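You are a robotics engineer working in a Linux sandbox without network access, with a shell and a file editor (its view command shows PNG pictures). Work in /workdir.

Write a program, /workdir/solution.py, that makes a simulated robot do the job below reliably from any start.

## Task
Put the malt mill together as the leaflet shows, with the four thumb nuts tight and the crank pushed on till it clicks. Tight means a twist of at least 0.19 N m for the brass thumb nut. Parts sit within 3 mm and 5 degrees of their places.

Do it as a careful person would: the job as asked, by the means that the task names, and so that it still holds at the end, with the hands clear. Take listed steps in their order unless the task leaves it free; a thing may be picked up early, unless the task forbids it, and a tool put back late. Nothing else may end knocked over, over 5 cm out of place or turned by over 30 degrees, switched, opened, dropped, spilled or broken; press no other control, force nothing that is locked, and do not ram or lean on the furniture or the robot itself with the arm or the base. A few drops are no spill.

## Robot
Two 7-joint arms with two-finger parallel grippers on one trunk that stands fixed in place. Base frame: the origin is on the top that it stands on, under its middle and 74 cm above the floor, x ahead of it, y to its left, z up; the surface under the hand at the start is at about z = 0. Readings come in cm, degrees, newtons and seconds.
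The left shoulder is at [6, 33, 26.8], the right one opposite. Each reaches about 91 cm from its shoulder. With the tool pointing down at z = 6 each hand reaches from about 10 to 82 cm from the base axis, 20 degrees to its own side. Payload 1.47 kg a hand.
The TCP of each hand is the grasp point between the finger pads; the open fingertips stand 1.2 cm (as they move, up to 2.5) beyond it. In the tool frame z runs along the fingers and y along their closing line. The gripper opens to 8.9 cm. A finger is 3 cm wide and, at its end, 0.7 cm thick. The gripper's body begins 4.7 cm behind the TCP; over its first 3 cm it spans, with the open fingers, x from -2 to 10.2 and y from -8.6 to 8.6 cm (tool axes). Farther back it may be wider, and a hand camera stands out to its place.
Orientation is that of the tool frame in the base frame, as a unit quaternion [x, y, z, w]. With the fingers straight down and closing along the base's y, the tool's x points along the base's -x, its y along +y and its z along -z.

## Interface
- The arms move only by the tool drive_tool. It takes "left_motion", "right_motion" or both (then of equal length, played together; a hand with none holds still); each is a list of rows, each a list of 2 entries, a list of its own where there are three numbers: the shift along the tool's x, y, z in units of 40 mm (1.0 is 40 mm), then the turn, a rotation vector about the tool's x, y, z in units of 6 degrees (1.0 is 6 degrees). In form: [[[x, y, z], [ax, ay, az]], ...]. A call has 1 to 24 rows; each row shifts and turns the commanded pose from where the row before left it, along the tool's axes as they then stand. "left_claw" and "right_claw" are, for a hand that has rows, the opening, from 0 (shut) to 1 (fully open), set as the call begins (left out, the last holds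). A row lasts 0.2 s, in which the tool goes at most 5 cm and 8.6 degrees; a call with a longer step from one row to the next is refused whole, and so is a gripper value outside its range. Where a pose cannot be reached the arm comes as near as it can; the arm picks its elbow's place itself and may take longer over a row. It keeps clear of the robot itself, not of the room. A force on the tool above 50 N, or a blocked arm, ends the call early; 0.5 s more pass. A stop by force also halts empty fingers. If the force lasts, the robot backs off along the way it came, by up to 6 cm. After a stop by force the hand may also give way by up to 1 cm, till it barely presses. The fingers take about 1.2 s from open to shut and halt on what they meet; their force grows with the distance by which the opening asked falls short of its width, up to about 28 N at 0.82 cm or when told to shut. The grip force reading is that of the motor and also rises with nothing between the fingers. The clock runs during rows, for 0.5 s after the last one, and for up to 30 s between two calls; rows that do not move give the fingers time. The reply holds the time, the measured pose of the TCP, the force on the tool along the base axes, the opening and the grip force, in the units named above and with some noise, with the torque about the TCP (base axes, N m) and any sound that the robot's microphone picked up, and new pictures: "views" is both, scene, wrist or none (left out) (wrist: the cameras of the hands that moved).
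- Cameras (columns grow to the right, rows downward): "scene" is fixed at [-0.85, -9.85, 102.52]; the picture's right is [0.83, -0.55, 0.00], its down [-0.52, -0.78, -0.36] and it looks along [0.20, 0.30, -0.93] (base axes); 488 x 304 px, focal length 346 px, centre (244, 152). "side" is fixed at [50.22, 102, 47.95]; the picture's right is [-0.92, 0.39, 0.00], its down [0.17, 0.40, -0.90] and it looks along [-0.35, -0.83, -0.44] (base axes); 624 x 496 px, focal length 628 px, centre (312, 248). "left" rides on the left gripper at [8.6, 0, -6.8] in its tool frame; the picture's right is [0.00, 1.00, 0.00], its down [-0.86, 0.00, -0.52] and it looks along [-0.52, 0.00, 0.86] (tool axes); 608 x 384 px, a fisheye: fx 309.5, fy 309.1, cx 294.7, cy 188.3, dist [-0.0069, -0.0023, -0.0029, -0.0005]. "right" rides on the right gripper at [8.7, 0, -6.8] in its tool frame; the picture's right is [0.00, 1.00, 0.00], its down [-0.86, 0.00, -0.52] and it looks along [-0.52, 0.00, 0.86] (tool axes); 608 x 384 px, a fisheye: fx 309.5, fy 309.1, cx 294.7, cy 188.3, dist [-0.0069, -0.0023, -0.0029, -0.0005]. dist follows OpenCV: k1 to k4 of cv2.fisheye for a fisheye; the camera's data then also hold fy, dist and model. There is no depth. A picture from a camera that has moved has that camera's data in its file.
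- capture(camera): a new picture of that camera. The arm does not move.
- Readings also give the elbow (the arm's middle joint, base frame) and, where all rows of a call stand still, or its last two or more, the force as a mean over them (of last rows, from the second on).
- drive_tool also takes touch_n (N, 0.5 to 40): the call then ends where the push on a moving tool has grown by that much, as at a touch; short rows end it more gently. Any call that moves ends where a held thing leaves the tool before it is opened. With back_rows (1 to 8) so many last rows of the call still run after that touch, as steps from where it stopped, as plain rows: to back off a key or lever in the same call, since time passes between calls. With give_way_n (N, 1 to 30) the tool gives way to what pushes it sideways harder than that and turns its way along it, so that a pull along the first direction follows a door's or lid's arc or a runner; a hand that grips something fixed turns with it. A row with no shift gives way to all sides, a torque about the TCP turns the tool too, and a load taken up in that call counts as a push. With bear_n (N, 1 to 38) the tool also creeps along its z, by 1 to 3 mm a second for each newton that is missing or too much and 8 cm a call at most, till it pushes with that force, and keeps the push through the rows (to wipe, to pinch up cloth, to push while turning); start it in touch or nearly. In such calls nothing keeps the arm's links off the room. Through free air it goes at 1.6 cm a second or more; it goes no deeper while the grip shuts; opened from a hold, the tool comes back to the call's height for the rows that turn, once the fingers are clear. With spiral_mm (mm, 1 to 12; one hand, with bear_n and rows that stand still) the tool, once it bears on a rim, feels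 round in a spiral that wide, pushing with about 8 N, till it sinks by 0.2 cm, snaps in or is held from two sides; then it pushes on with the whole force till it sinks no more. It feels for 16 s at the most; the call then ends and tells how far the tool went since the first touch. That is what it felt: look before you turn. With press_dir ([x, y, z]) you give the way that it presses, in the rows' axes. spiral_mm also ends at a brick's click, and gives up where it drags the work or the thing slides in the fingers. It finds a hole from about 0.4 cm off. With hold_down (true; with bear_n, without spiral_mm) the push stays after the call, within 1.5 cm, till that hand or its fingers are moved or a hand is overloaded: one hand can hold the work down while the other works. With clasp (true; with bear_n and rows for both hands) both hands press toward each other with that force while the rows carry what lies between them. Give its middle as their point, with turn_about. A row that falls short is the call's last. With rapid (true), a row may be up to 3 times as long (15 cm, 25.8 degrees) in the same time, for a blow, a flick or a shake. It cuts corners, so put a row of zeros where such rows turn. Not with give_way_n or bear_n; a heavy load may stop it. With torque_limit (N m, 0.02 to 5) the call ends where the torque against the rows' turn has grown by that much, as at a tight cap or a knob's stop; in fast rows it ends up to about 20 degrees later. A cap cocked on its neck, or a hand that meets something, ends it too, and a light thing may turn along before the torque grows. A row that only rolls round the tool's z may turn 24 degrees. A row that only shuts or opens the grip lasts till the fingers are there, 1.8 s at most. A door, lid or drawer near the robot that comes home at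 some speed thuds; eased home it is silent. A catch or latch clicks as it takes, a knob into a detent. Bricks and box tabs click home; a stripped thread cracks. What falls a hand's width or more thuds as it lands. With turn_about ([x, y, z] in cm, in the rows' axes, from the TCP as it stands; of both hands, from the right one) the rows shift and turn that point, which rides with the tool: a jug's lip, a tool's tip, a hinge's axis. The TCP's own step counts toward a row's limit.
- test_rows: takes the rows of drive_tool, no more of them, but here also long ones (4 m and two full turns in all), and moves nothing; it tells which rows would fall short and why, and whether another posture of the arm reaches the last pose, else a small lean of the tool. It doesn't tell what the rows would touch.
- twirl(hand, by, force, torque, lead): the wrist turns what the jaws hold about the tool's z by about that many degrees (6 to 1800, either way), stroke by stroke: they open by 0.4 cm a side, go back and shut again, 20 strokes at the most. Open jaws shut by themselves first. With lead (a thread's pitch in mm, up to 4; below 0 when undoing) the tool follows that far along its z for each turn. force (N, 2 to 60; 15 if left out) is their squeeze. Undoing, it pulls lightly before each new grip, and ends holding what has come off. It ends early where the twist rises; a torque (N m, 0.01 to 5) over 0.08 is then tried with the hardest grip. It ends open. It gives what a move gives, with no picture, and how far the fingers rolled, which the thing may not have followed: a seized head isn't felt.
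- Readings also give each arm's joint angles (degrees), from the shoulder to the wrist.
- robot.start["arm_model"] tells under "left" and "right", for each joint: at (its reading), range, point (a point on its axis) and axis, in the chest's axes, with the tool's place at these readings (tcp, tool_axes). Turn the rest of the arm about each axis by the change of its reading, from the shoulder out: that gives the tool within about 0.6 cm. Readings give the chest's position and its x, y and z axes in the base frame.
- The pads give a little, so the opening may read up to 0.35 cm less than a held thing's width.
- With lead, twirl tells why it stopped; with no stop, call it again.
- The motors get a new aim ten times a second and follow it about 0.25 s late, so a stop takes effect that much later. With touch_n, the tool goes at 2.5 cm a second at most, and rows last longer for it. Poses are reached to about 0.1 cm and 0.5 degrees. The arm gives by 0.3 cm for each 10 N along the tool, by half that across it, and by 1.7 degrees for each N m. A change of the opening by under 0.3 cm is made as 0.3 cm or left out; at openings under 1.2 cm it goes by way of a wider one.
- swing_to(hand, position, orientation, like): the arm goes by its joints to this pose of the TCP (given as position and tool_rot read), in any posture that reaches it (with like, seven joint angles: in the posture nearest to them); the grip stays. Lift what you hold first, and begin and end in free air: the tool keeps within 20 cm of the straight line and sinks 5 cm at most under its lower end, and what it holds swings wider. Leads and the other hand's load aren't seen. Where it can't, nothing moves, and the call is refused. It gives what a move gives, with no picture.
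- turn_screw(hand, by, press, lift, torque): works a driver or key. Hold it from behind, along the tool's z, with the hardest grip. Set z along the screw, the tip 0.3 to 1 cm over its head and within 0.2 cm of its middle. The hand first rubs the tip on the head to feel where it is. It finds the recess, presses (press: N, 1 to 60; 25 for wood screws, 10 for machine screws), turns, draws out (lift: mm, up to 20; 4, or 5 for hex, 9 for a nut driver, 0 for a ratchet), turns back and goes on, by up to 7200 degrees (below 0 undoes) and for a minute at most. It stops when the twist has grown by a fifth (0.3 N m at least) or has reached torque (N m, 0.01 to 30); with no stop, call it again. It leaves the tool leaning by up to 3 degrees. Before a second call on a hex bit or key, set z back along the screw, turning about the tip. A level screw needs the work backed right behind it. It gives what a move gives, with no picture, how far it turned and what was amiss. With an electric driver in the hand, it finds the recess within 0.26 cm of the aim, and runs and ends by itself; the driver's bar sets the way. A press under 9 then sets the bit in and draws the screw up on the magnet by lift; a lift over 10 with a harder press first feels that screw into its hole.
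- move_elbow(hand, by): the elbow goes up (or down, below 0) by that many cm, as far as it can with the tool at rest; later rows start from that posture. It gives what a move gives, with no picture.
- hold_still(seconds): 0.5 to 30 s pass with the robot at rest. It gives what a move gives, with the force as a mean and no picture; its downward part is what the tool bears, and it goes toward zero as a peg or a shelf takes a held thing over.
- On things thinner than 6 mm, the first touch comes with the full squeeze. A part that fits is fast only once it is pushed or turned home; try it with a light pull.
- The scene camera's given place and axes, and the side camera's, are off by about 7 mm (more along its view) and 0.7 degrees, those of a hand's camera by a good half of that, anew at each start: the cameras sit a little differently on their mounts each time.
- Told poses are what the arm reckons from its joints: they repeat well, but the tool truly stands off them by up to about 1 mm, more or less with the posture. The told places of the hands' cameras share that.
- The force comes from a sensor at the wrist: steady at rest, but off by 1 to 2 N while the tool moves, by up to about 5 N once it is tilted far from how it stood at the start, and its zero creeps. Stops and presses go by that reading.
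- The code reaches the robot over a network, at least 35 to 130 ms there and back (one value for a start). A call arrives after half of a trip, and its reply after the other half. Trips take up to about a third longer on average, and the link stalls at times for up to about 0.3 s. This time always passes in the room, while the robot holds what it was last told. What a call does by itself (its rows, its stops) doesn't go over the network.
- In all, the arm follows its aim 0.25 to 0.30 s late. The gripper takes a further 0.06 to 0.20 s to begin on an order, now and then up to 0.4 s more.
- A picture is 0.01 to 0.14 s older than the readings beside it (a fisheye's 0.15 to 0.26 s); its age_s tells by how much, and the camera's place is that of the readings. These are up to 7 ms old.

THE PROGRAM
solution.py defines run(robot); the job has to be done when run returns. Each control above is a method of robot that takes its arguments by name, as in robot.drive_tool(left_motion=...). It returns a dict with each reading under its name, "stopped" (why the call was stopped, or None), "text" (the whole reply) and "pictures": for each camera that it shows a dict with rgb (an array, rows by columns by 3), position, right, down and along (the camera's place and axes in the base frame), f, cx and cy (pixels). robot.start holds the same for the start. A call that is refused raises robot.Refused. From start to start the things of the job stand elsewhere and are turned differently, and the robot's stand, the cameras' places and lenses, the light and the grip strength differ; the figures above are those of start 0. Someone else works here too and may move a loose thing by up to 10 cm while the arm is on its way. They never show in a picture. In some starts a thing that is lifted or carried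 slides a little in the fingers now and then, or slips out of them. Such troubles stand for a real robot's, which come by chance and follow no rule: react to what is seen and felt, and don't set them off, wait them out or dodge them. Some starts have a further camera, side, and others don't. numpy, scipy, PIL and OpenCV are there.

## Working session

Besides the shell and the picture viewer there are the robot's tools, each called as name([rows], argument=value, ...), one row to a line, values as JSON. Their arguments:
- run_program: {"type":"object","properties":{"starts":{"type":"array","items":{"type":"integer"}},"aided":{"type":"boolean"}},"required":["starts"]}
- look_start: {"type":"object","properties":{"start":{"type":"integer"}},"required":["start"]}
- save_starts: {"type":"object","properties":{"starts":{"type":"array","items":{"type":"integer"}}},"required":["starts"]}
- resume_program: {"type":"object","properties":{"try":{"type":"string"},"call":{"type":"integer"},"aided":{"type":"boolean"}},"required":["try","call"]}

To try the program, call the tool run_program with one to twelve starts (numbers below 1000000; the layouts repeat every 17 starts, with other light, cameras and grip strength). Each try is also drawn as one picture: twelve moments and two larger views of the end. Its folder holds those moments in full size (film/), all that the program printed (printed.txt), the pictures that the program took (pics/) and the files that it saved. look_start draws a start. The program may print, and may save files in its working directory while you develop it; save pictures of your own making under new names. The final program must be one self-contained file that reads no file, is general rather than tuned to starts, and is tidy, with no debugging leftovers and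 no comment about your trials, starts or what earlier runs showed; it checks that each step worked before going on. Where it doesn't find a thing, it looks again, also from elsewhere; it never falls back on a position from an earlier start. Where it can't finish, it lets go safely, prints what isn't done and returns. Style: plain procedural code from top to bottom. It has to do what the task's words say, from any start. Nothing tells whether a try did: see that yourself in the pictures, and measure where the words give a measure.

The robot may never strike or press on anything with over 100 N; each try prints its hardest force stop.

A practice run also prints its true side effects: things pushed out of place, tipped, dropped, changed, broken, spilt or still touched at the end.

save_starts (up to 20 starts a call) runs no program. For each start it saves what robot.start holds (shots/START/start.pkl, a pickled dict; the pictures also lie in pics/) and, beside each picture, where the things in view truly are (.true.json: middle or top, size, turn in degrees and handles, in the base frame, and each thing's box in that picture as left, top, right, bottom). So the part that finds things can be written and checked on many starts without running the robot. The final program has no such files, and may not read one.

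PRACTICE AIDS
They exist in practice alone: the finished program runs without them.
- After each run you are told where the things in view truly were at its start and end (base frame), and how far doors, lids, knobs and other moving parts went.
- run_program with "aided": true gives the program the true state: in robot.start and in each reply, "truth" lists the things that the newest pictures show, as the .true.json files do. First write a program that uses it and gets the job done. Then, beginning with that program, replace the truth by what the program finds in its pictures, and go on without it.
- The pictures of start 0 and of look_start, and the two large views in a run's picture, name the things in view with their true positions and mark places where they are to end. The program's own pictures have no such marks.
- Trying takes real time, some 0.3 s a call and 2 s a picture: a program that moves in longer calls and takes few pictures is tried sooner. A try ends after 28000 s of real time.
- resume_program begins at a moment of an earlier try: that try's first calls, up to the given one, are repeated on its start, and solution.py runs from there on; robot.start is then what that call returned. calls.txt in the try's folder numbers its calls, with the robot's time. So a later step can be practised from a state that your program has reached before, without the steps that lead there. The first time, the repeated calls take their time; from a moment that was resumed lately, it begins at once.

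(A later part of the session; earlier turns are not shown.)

```bash
cd /workdir && wc -l src/*.py && diff -r src /tmp/src_032 | head -200
```

```text
   185 src/a_geometry.py
   138 src/b_parts.py
   129 src/c_arm.py
   245 src/d_motion.py
   195 src/e_sight.py
   406 src/f_find.py
   393 src/g_handle.py
   326 src/h_build.py
  2017 total
diff -r src/b_parts.py /tmp/src_032/b_parts.py
135,137d134
< # What stands on the mat and can block a camera's view: the mast and the arms' columns.
< POSTS = np.array([*ROOM[3:], *(rod((6, y, 0), (6, y, 32), 4.9) for y in (-33, 33))])
< 
diff -r src/d_motion.py /tmp/src_032/d_motion.py
38,42d37
< def things(job):
<     """The solids of all that stands on the mat."""
<     return obstacles(dict(job, room=POSTS))
< 
< 
diff -r src/e_sight.py /tmp/src_032/e_sight.py
57c57,58
<     return np.concatenate([moved(view['tool'], finger_solids(view['gap'])), POSTS]
---
>     columns = [rod((6, y, 0), (6, y, 32), 4.9) for y in (-33, 33)]
>     return np.concatenate([moved(view['tool'], finger_solids(view['gap'])), columns, ROOM[3:]]
diff -r src/f_find.py /tmp/src_032/f_find.py
179c179,180
<     cells = cells[(distance_to(things(job), cells).min(1) > 0) & (cells[:, 1] < job['mat end'] + 3 + height)]
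---
>     things = obstacles(job)[len(job['room']):]
>     cells = cells[(distance_to(things, cells).min(1) > 0) & (cells[:, 1] < job['mat end'] + 3 + height)]
181c182
<         cells = cells[distance_to(things(job), cells * (1, 1, 0) + (0, 0, lift / 2)).min(1) < norm(balls - balls[-1]).max() + 1]
---
>         cells = cells[distance_to(things, cells * (1, 1, 0) + (0, 0, lift / 2)).min(1) < norm(balls - balls[-1]).max() + 1]
263,268c264
< def in_plain_sight(job, T, point):
<     """Whether the camera of a tool at this pose sees a point well past all that is known."""
<     return not hidden(things(job), (T @ MOUNT)[:3, 3], point[None], -0.6)[0]
< 
< 
< def pictures_of(job, hand, aims, distances, tilts=(20, 5), plain=False):
---
> def pictures_of(job, hand, aims, distances, tilts=(20, 5)):
276c272
<             go_to_any(job, hand, [(T, penalty) for T, penalty in choices if not plain or in_plain_sight(job, T, target)])
---
>             go_to_any(job, hand, choices)
301c297
<     """Pictures of a spot from these sides, in plain sight if that can be. The tools keep above whatever is lost."""
---
>     """Pictures of a spot from these sides, each by the handier arm that can take it. The tools keep above whatever is lost."""
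303d298
<     hands = sorted(HANDS, key=lambda hand: abs(norm(SHOULDER[hand][:2] - spot[:2]) - 35))
313,314c308,309
<             for plain, hand in itertools.product((True, False), hands):
<                 taken = pictures_of(job, hand, [(spot, side + np.arange(0, 180, 45))], distances, tilts, plain)
---
>             for hand in sorted(HANDS, key=lambda hand: abs(norm(SHOULDER[hand][:2] - spot[:2]) - 35)):
>                 taken = pictures_of(job, hand, [(spot, side + np.arange(0, 180, 45))], distances, tilts)
349d343
<     close = [view for view in close if in_plain_sight(job, view['tool'], middle)] or close
diff -r src/g_handle.py /tmp/src_032/g_handle.py
47,57d46
< def nut_grips(kind):
<     """The grips on a nut at many slants, each as deep as the mat allows. A shallow one may squeeze it out."""
<     grips, yaws = [], range(0, 360, 30) if kind in RIMMED else (0, 15)
<     for yaw, pitch, aside in itertools.product(yaws, (-40, -30, -22, -15, 0, 15, 30, 45, 60), (0, -0.5, 0.5, -1, 1)):
<         hold = grip(kind, SHAPES[kind]['balls'][0, :3], yaw, pitch) @ shift(x=aside)
<         depth = min((SHAPES[kind]['rest'] + fingertip_height(kind, hold) - 0.1) / -hold[2, 2], 0.7)
<         if depth > -0.2:
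<             grips.append((hold @ shift(z=depth), abs(pitch) / 5 + abs(wrap(yaw, 180)) / 15 + 4 * abs(aside) + 20 * max(0.4 - depth, 0)))
<     return grips
< 
< 
65c54,56
<         return nut_grips(kind)
---
>         middle = shift(SHAPES[kind]['balls'][0, 0], 0, -rest)
>         return [(middle @ turn(2, yaw) @ grip(kind, (x, 0, min(z, 1.0)), 0, pitch), abs(pitch) / 4 + abs(wrap(yaw, 180)) / 15 + 8 * abs(x))
>                 for pitch, z in slants[:5] for yaw in (range(0, 360, 30) if kind in RIMMED else [0]) for x in (0, -1, 1)]
diff -r src/h_build.py /tmp/src_032/h_build.py
278c278
<     for attempt in range(12):
---
>     for attempt in range(8):
```

```bash
cd /workdir && cat dev/fakeall.sh dev/mk.sh && cat src/g_handle.py
```

```text
#!/bin/bash
export OMP_NUM_THREADS=1; cd /workdir; python3 dev/p6.py 0 1 2 3 4 5 6 7 8 > /tmp/a.txt 2>&1 & python3 dev/p6.py 9 10 11 12 13 14 15 16 > /tmp/b.txt 2>&1; wait; cat /tmp/a.txt /tmp/b.txt | grep -v "put together" | grep -v "^  File" | cut -c1-130 | sed 's/^#[0-9]* //' | uniq -c
#!/bin/bash
# mk.sh extra.py... -> solution.py = src/*.py + extras
cd /workdir; cat src/*.py "$@" > solution.py; python3 -c "import ast;ast.parse(open('solution.py').read())"
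# ---------------------------------------------------------------- taking and carrying

WIDTH = {'frame': 1.6, 'block': 1.6, 'bar': 1.6, 'idler': 3.0, 'drive': 3.0, 'nut': 2.6, 'hopper': 0.3, 'crank': 2.4}
WIDTH.update({kind: way_up[3] for kind, way_up in FALLEN.items()})
OPENING, HOVER = 1.1, 7.0
FAIR_MATCH = 0.4
HANDY_SPOT = (30, -10)
CRANKS, RIMMED = ('crank', 'overturned crank'), ('tipped nut', 'nut on its rim')
HALF_TURNS = [turn(2, 0), turn(2, 180)]
ALL_TURNS = [turn(2, yaw) for yaw in range(0, 360, 30)]


def grip(kind, point, yaw, pitch=0):
    """The tool pose, in a part's frame, that has the middle of the fingertips at this point."""
    return shift(*point) @ turn(2, yaw) @ DOWN @ turn(1, pitch) @ shift(z=-fingertip(WIDTH[kind]))


def lookalikes(kind):
    """The turns after which a lying part looks the same, each with a penalty."""
    if kind in ROLLERS:
        return [(S @ turn(0, lean), abs(lean) / 2) for S in HALF_TURNS[:1 + (kind == 'idler')] for lean in (0, -14, 14)]
    if kind in RIMMED:
        return [(FALLEN[kind][1] @ turn(2, lean) @ inv(FALLEN[kind][1]), abs(lean) / 3) for lean in (0, -18, 18)]
    turns = ALL_TURNS if kind in ('nut', 'overturned nut') else HALF_TURNS if kind in ('block', 'bar', 'hopper') else HALF_TURNS[:1]
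    return [(S, 0) for S in turns]


def fingertip_height(kind, T):
    """The height of the lowest corner of the fingertips at a tool pose."""
    return carry(T, [(x, 0, fingertip(WIDTH[kind])) for x in both(1.5)])[:, 2].min()


def slanted_grips(kind):
    """The grips on a fallen part at every slant, moved along the fingertips' edge until they clear the mat."""
    _, tilt, spot, width, _ = FALLEN[kind]
    points = np.unique([carry(tilt @ S, spot).round(3) for S in HALF_TURNS], axis=0)
    grips = []
    for point, yaw, pitch in itertools.product(points[points[:, 2] > points[:, 2].max() - 1], (0, 180), range(-75, 76, 15)):
        hold = grip(kind, point, yaw, pitch) @ shift(z=0.25)
        aside = max(0.3 - SHAPES[kind]['rest'] - fingertip_height(kind, hold), 0) / (hold[2, 0] + 1e-9)
        hold = hold @ shift(x=aside)
        if abs(aside) < 1.3 and distance_to(SHAPES[kind]['solids'], carry(hold, gripper_balls(width + OPENING)[:, :3])).min() > 0.45:
            grips.append((hold, abs(pitch) / 8))
    return grips


def nut_grips(kind):
    """The grips on a nut at many slants, each as deep as the mat allows. A shallow one may squeeze it out."""
    grips, yaws = [], range(0, 360, 30) if kind in RIMMED else (0, 15)
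    for yaw, pitch, aside in itertools.product(yaws, (-40, -30, -22, -15, 0, 15, 30, 45, 60), (0, -0.5, 0.5, -1, 1)):
        hold = grip(kind, SHAPES[kind]['balls'][0, :3], yaw, pitch) @ shift(x=aside)
        depth = min((SHAPES[kind]['rest'] + fingertip_height(kind, hold) - 0.1) / -hold[2, 2], 0.7)
        if depth > -0.2:
            grips.append((hold @ shift(z=depth), abs(pitch) / 5 + abs(wrap(yaw, 180)) / 15 + 4 * abs(aside) + 20 * max(0.4 - depth, 0)))
    return grips


def grips_of(kind, exact):
    """The (grip, penalty) choices for a part. Unless it has to sit exactly, it may be taken steeply aslant or off the middle."""
    slants = [(pitch, 0.45 + 1.4 * abs(np.sin(np.radians(pitch)))) for pitch in (0, -15, 15, -30, 30, -45, 45)]
    rest, handle = SHAPES[kind]['rest'], CRANK_THROW if kind == 'crank' else -CRANK_THROW
    if kind == 'nut' and exact:
        return [(grip(kind, (0, 0, 0.45), 0), 0)]
    if kind in ('nut', 'overturned nut', *RIMMED) and not exact:
        return nut_grips(kind)
    if kind in ('block', 'bar'):
        return [(grip(kind, (0, y, z), 90, pitch), abs(pitch) / 3 + 3 * abs(y))
                for pitch, z in slants[:7 if kind == 'block' else 5] for y in (0, -2.5, 2.5, -4.5, 4.5)[:3 if exact else 5]]
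    if kind in CRANKS + ROLLERS and not exact:
        points = [(6, handle)] if kind in CRANKS else [(x, 0) for x in (0, -2.5, 2.5)]
        return [(grip(kind, (x, y, z + 0.15 - rest), yaw, pitch), abs(pitch) / 3 + 3 * abs(x - points[0][0]))
                for pitch, z in slants for x, y in points for yaw in (0, 180)]
    if kind in CRANKS:
        return [(grip(kind, (6.5, handle, -0.55), yaw, pitch), 0) for yaw, pitch in ((180, -15), (0, 25))]
    if kind in FALLEN:
        return slanted_grips(kind)
    points, yaws = {'frame': ([(PLATE_X * side, 0, PLATE_TOP - 3.6) for side in SIDES], (90, 270)),
                    'idler': ([(0, 0, -0.9)], [0]), 'drive': ([(0, 0, -0.7)], (0, 180)),
                    'hopper': ([(0, 6.3, 8.55)], (0, 180))}[kind]
    return [(grip(kind, point, yaw), 0) for point in points for yaw in yaws]


def plan_move(job, part, grips, ways, limit=60, direct=False):
    """The best hand, grip and way to take a part and bring it to a place, or None. Grips that were tried before cost more.

    A way lists the part's poses from free air to its place. The arm swings to its beginning, or glides there if direct."""
    kind, solids = part['kind'], obstacles(job, [part])
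    fingers, best, arrivals = gripper_balls(WIDTH[kind] + OPENING), {'cost': limit}, {}
    choices = [(penalty + extra, hold, part['pose'] @ S) for hold, penalty in grips for S, extra in lookalikes(kind)]
    for penalty, hold, lying in sorted(choices, key=lambda choice: choice[0]):
        approach = [lying @ hold @ shift(z=-back) for back in np.linspace(HOVER, 0, 5)]
        room = tool_room(solids, approach, fingers)
        open_ways = ways(lying, hold) if room > 0.2 and penalty < best['cost'] else []
        for hand in HANDS if open_ways else ():
            tries = sum(hand == used and (np.array(apart(T, approach[-1])) < (1.5, 10)).all() for used, T in part['tried grips'])
            burden, parked = penalty + 10 * max(1 - room, 0) + 8 * tries, PARK[OTHER[hand]]
            posture, cost = best_posture(job, hand, [approach[0], approach[-1]], fingers, parked)
            for way in open_ways if burden + cost < best['cost'] else ():
                poses = [T @ hold for T in way]
                if direct:
                    posture, cost = best_posture(job, hand, [approach[0], approach[-1]] + poses, fingers, parked)
                    goal, effort = None, 0 if tool_room(solids, poses, fingers) > 0.2 else np.inf
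                else:
                    key = (hand, np.round(poses[-1], 2).tobytes())
                    if key not in arrivals:
                        free = tool_room(solids, poses[:1], fingers) > 0.5 and tool_room(solids, poses, fingers) > 0.05
                        arrivals[key] = best_posture(job, hand, poses, fingers, parked) if free else (None, np.inf)
                    goal, effort = arrivals[key]
                if burden + cost + effort < best['cost']:
                    best = {'cost': burden + cost + effort, 'hand': hand, 'grip': hold, 'lying': lying,
                            'from': posture, 'way': way, 'to': goal}
    return best if 'hand' in best else None


def level(part, T):
    """The pose in which a part rests on the mat below T."""
    return shift(*T[:2, 3], SHAPES[part['kind']]['rest']) @ turn(2, yaw_of(T))


def is_gripped(job, hand, part):
    width = WIDTH[part['kind']]
    slack = 1.2 if part['kind'] in RIMMED else 0.45
    return -min(slack, 0.6 * width) < gap_of(job, hand) - width < slack


def check_grip(job, part):
    if not is_gripped(job, part['hand'], part):
        raise Stuck(f"the {part['kind']} has slipped out of the fingers")


def take(job, part, plan):
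    """Bring the open fingers round a part, guided by two pictures, and grip it."""
    hand, kind, views = plan['hand'], part['kind'], []
    part['tried grips'].append((hand, plan['lying'] @ plan['grip']))
    park(job, OTHER[hand])
    set_gap(job, hand, WIDTH[kind] + OPENING)
    travel(job, hand, plan['from'])
    part['pose'] = plan['lying']
    for back in (2.5, 0):
        views.append(look(job, hand))
        refine(job, views, [(part, part['spread'])])
        if match(job, views[-1], part)[0] < FAIR_MATCH:
            lose(part)
            raise Stuck(f'the {kind} is not where it was')
        T = part['pose'] @ plan['grip']
        if (back and not can_reach(job, hand, T)) or not glide(job, hand, T @ shift(z=-back), step=0.5, touch_n=6):
            raise Stuck(f'the fingers cannot get round the {kind}')
    set_gap(job, hand, 0)
    if not is_gripped(job, hand, part):
        lose(part)
        raise Stuck(f'the {kind} is not between the fingers')
    part.update({'hand': hand, 'in hand': inv(plan['grip']), 'taken from': plan['from']})


def bring(job, part, T, **options):
    """Glide a held part to a pose; tells whether it got there."""
    arrived = glide(job, part['hand'], T @ inv(part['in hand']), **options)
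    check_grip(job, part)
    return arrived


def held_pose(job, part):
    return tool(job, part['hand']) @ part['in hand']


def lift_and_carry(job, part, posture):
    bring(job, part, tool(job, part['hand']) @ shift(z=-HOVER) @ part['in hand'])
    travel(job, part['hand'], posture)


def let_go(job, part):
    """Open the fingers and draw them back."""
    hand = part['hand']
    part.update(pose=held_pose(job, part), hand=None)
    set_gap(job, hand, WIDTH[part['kind']] + OPENING)
    glide(job, hand, tool(job, hand) @ shift(z=-HOVER))


def set_down(job, part, T):
    """Lower a held part to where it is to lie, and let go."""
    bring(job, part, T, step=0.4, touch_n=15)
    let_go(job, part)
    part['pose'] = T


# ---------------------------------------------------------------- making room

def footprint(kind):
    """Points on the outline of a part, seen from above."""
    edges = SHAPES[kind]['edges']
    corners = np.concatenate([edges[:, :2] + edges[:, 6:] * d for d in ((1, 0), (0, 1))])
    corners = corners[ConvexHull(corners).vertices]
    return np.concatenate([np.linspace(a, b, int(norm(b - a)) + 2) for a, b in zip(corners, np.roll(corners, 1, 0))]) @ np.eye(2, 3)


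def is_tall(kind):
    return bool(SHAPES[kind]['edges'][:, 2].max() + SHAPES[kind]['rest'] > 5)


def spacing(kind, poses, other_kind, other_pose):
    """The gap, seen from above, between a part at each of the poses and another part."""
    sides = ConvexHull(footprint(other_kind)[:, :2]).equations
    relative = inv(other_pose) @ poses
    points = np.concatenate([footprint(kind) * share for share in (1, 0.7, 0.4, 0.1)])
    seen = np.einsum('nij,pj->npi', relative[:, :2, :3], points) + relative[:, None, :2, 3]
    return (seen @ sides[:, :2].T + sides[:, 2]).max(-1).min(-1)


def places(xs, ys, yaws, z=0.0):
    return np.array([shift(x, y, z) @ turn(2, yaw) for x in xs for y in ys for yaw in yaws])


def free_places(job, part, kind, ease, shun=None):
    """New places on the mat, near ones and then handy ones, for a part that lies as this kind. ease scales the room left round it."""
    here = part['pose']
    poses = places(np.arange(16, 47, 1.5), np.arange(-34, job['mat end'] - 3, 1.5),
                   yaw_of(here) + np.arange(0, 360, 45), SHAPES[kind]['rest'])
    centres, yaws = poses[:, :2, 3], np.degrees(np.arctan2(poses[:, 1, 0], poses[:, 0, 0]))

    def change_from(T):
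        return norm(centres - T[:2, 3]) + abs(wrap(yaws - yaw_of(T))) / 15 * (kind != 'nut')

    good = (norm(centres - SHOULDER['left'][:2]) > 23) & (norm(centres - SHOULDER['right'][:2]) > 27)
    good &= np.any([(norm(centres - shoulder[:2]) < 64) & (norm(here[:3, 3] - shoulder) < 82) for shoulder in SHOULDER.values()], 0)
    good &= (poses[:, 1, :3] @ footprint(kind).T).max(1) + centres[:, 1] < job['mat end'] + (2 if kind == 'hopper' else -3)
    others = [(other['kind'], other['pose'], other is shun) for other in lying_parts(job, part)] + [('frame', job['work place'], False)]
    others += [('hopper', job['work place'] @ shift(15, -SEAT_Y), False)] * is_tall(kind)
    for other_kind, T, shunned in others:
        need = 6 if is_tall(kind) or is_tall(other_kind) else 3.5
        good[good] = spacing(kind, poses[good], other_kind, T) > need * (ease + 0.6 * shunned)
    for T in part['tried places'] + [here] * (kind == part['kind']):
        good &= change_from(T) > 5
    chosen = []
    for cost in [change_from(here) + norm(centres - here[:2, 3])] * 8 + [norm(centres - HANDY_SPOT)] * 6:
        if good.any():
            chosen.append(poses[good][cost[good].argmin()])
            good &= change_from(chosen[-1]) > 5
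    return chosen


def low_way(job, part, lying, goal):
    """The lowest level way on which a part can be carried to a place, turning on its second half."""
    solids, balls = obstacles(job, [part]), SHAPES[part['kind']]['balls']
    change = untwist(goal @ inv(part['pose']))[5]
    for rise in (1.2, 3, 5):
        way = [pose(lying[:3, 3] + (goal - part['pose'])[:3, 3] * min(2 * share, 1) + (0, 0, rise),
                    rot(2, change * max(1.5 * share - 0.5, 0)) @ lying[:3, :3]) for share in np.linspace(0, 1, 13)]
        if tool_room(solids, way, balls) > 0.6:
            return [way + [shift(z=-rise) @ way[-1]]]
    return []


def plan_relocation(job, part, goals, limit=60):
    """A plan to set a part down at one of the goals, carried low if it can be."""
    grips = grips_of(part['kind'], exact=False)
    for goal in goals:
        plan = plan_move(job, part, grips, lambda lying, _: low_way(job, part, lying, goal), limit, direct=True)
        if not plan and part['kind'] != 'frame':
            plan = plan_move(job, part, grips, lambda lying, _: [[shift(z=z) @ goal @ inv(part['pose']) @ lying for z in (6, 0)]], limit)
        if plan:
            return plan
    return None


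def plan_turning(job, part):
    """A plan to lay a fallen part down one step nearer to upright, or None."""
    kind = part['kind']
    name, tilt, _, _, following = FALLEN[kind]
    turns = [(FALLEN[following][1] if following in FALLEN else np.eye(4)) @ S @ inv(tilt) for S in HALF_TURNS[:1 + (name != 'nut')]]
    goals = [T @ change for T in free_places(job, part, following, 1.5) or free_places(job, part, following, 1) for change in turns]

    def ways(_, hold):
        falls = [max(0.2 - fingertip_height(kind, goal @ hold), 0) for goal in goals]
        return [[shift(z=fall + z) @ goal for z in (5, 0)] for goal, fall in zip(goals, falls) if fall < 1.3 and (goal @ hold)[2, 2] < -0.2]

    return plan_move(job, part, grips_of(kind, exact=True), ways, 90)


def relocate(job, part, plan):
    """Carry out a plan that ends on the mat, and see how the part lies there."""
    turned = abs(plan['way'][-1][2, 2] - plan['lying'][2, 2]) > 0.2
    take(job, part, plan)
    if plan['to'] is not None:
        lift_and_carry(job, part, plan['to'])
    for T in plan['way'][:-1]:
        if not bring(job, part, T):
            raise Stuck(f"the {part['kind']} was stopped on its way")
    set_down(job, part, plan['way'][-1])
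    if not turned:
        view = look(job, plan['hand'])
        refine(job, [view], [(part, LYING)], blurs=(6, 4, 3, 1.8, 1.1))
    if turned or match(job, view, part)[0] < FAIR_MATCH:
        lose(part)
        seek(job)


def can_take(job, part, exact, limit=45):
    return bool(plan_move(job, part, grips_of(part['kind'], exact), lambda lying, _: [[lying]], limit, direct=True))


def hemmed_in(job, T):
    """The loose parts that the mill would stand on, or that could not be taken beside it, if it were built at T."""
    mill = np.array([*SHAPES['frame']['solids'], box(both(7.3), both(6.2), (PLATE_TOP, STUD_TOP)),
                     box((-9, SHAFT_END), both(2.1), both(0.5, AXIS_Z))])
    later = dict(job, room=np.concatenate([job['room'], moved(T, mill)]), parts=[part for part in job['parts'] if part['kind'] in FIXTURES])
    gaps = [(part, spacing('frame', T[None], part['kind'], part['pose'])[0]) for part in lying_parts(job, job['frame'])
            if part['kind'] not in FIXTURES + ROLLERS]
    return [part for part, gap in gaps if gap < 1.2 or (gap < 9 and not can_take(later, part, exact=part['kind'] in CRANKS))]


def choose_work_place(job):
    """Where the mill is easy to build: in reach of both arms, with room for the tools and the fewest parts in the way."""
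    frame, column = job['frame'], SHOULDER['left'][:2]
    poses = np.concatenate([places(np.arange(24, 36), np.arange(8, 27), range(-90, -41, 6)), [frame['pose']]])
    yaws = np.degrees(np.arctan2(poses[:, 1, 0], poses[:, 0, 0]))
    off = np.c_[poses[:, :2, 3] - (29, 15), wrap(yaws + 60) / 5]
    cost = norm(off) + 5 * np.maximum(abs(off) - (6, 12, 7), 0).sum(1)
    cost[-1] -= 10
    for x, y, room in [(x, y, 20.5) for x in both(PLATE_X) for y in both(STUD_Y)] + [(0, -23, 16)]:
        cost += 12 * np.maximum(room - norm((poses @ (x, y, 0, 1))[:, :2] - column), 0)
    for part in lying_parts(job, frame):
        gap = spacing('frame', poses, part['kind'], part['pose'])
        if part['kind'] == 'leaflet':
            cost += 20 * np.maximum(8 - distance_to(solids_of(part), (poses @ (22, 6, 16, 1))[:, :3])[:, 0], 0)
        cost += 30 * np.maximum(2.5 - gap, 0) if part['kind'] in FIXTURES + ROLLERS else 6 * (gap < 1.2) + np.clip(4.5 - gap, 0, 3)
    stuck = [part for part in lying_parts(job, frame) if part['kind'] not in FIXTURES and not can_take(job, part, exact=False)]
    rated = []
    while len(rated) < 30 and cost.min() < min(rated, default=[np.inf])[0]:
        k = cost.argmin()
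        rated.append((cost[k] + sum(8 + 50 * any(part is other for other in stuck) for part in hemmed_in(job, poses[k])), k))
        cost[norm(off - off[k]) < 1.6] = np.inf
    return poses[min(rated)[1]]


def clear_away(job, part, suits=lambda T: True, shun=None, depth=2):
    """Move a part to a free place, if possible one that suits. If it cannot be taken, move one of its neighbours instead."""
    for ease, choosy in ((1, True), (0.4, True), (1, False)) if can_take(job, part, exact=False, limit=60) else ():
        plan = plan_relocation(job, part, (T for T in free_places(job, part, part['kind'], ease, shun) if not choosy or suits(T)))
        if plan:
            part['tried places'].append(part['pose'])
            return relocate(job, part, plan)
    movable = [other for other in lying_parts(job, part) if other['kind'] not in FIXTURES + ROLLERS + ('frame',) and other is not shun]
    gaps = [spacing(part['kind'], part['pose'][None], other['kind'], other['pose'])[0] - 4 * is_tall(other['kind']) for other in movable]
    if not depth or min(gaps, default=9) > 3:
        lose(part)
        raise Stuck(f"the {part['kind']} cannot be taken where it lies")
    clear_away(job, movable[np.argmin(gaps)], shun=part, depth=depth - 1)


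def plan_fitting(job, name, ways):
    """A part of this name and a plan to bring it along one of the ways; first it is set upright or freed if need be."""
    def is_ready(part):
        return part['kind'] in (name, *CRANKS)

    def plan_from(part, T):
        here, part['pose'] = part['pose'], T
        plan = plan_move(job, part, grips_of(part['kind'], exact=True), lambda *_: ways, 80) if is_ready(part) else plan_turning(job, part)
        part['pose'] = here
        return plan

    for _ in range(6):
        loose = [part for part in lying_parts(job, None) if part['name'] == name]
        if not loose:
            raise Stuck(f'no {name} is in sight')
        plans = [(part, plan_from(part, part['pose'])) for part in list(filter(is_ready, loose)) or loose]
        part, plan = min(plans, key=lambda choice: choice[1]['cost'] if choice[1] else np.inf)
        if not plan:
            clear_away(job, part, lambda T: plan_from(part, T))
        elif is_ready(part):
            return part, plan
        else:
            relocate(job, part, plan)
    raise Stuck(f'no {name} can be brought to the mill')


def set_up_frame(job):
    """Stand the frame on the work place, with its label towards the robot."""
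    frame = job['frame']
    goal = job['work place'] = choose_work_place(job)
    for _ in range(8):
        in_the_way = hemmed_in(job, goal)
        if in_the_way:
            clear_away(job, in_the_way[0])
        elif (np.array(apart(frame['pose'], goal)) < (1, 4)).all():
            return
        else:
            plan = plan_relocation(job, frame, [goal], 99)
            if not plan:
                raise Stuck('the frame cannot be moved')
            relocate(job, frame, plan)
    raise Stuck('the work place cannot be cleared')
```

```bash
cd /workdir && dev/mk.sh && python3 dev/lint.py; (timeout 560 dev/fakeall.sh) 2>&1 | tail -40
```

```text
unused ['run'] twice []
long lines Counter({130: 43, 140: 2}) 2018
```

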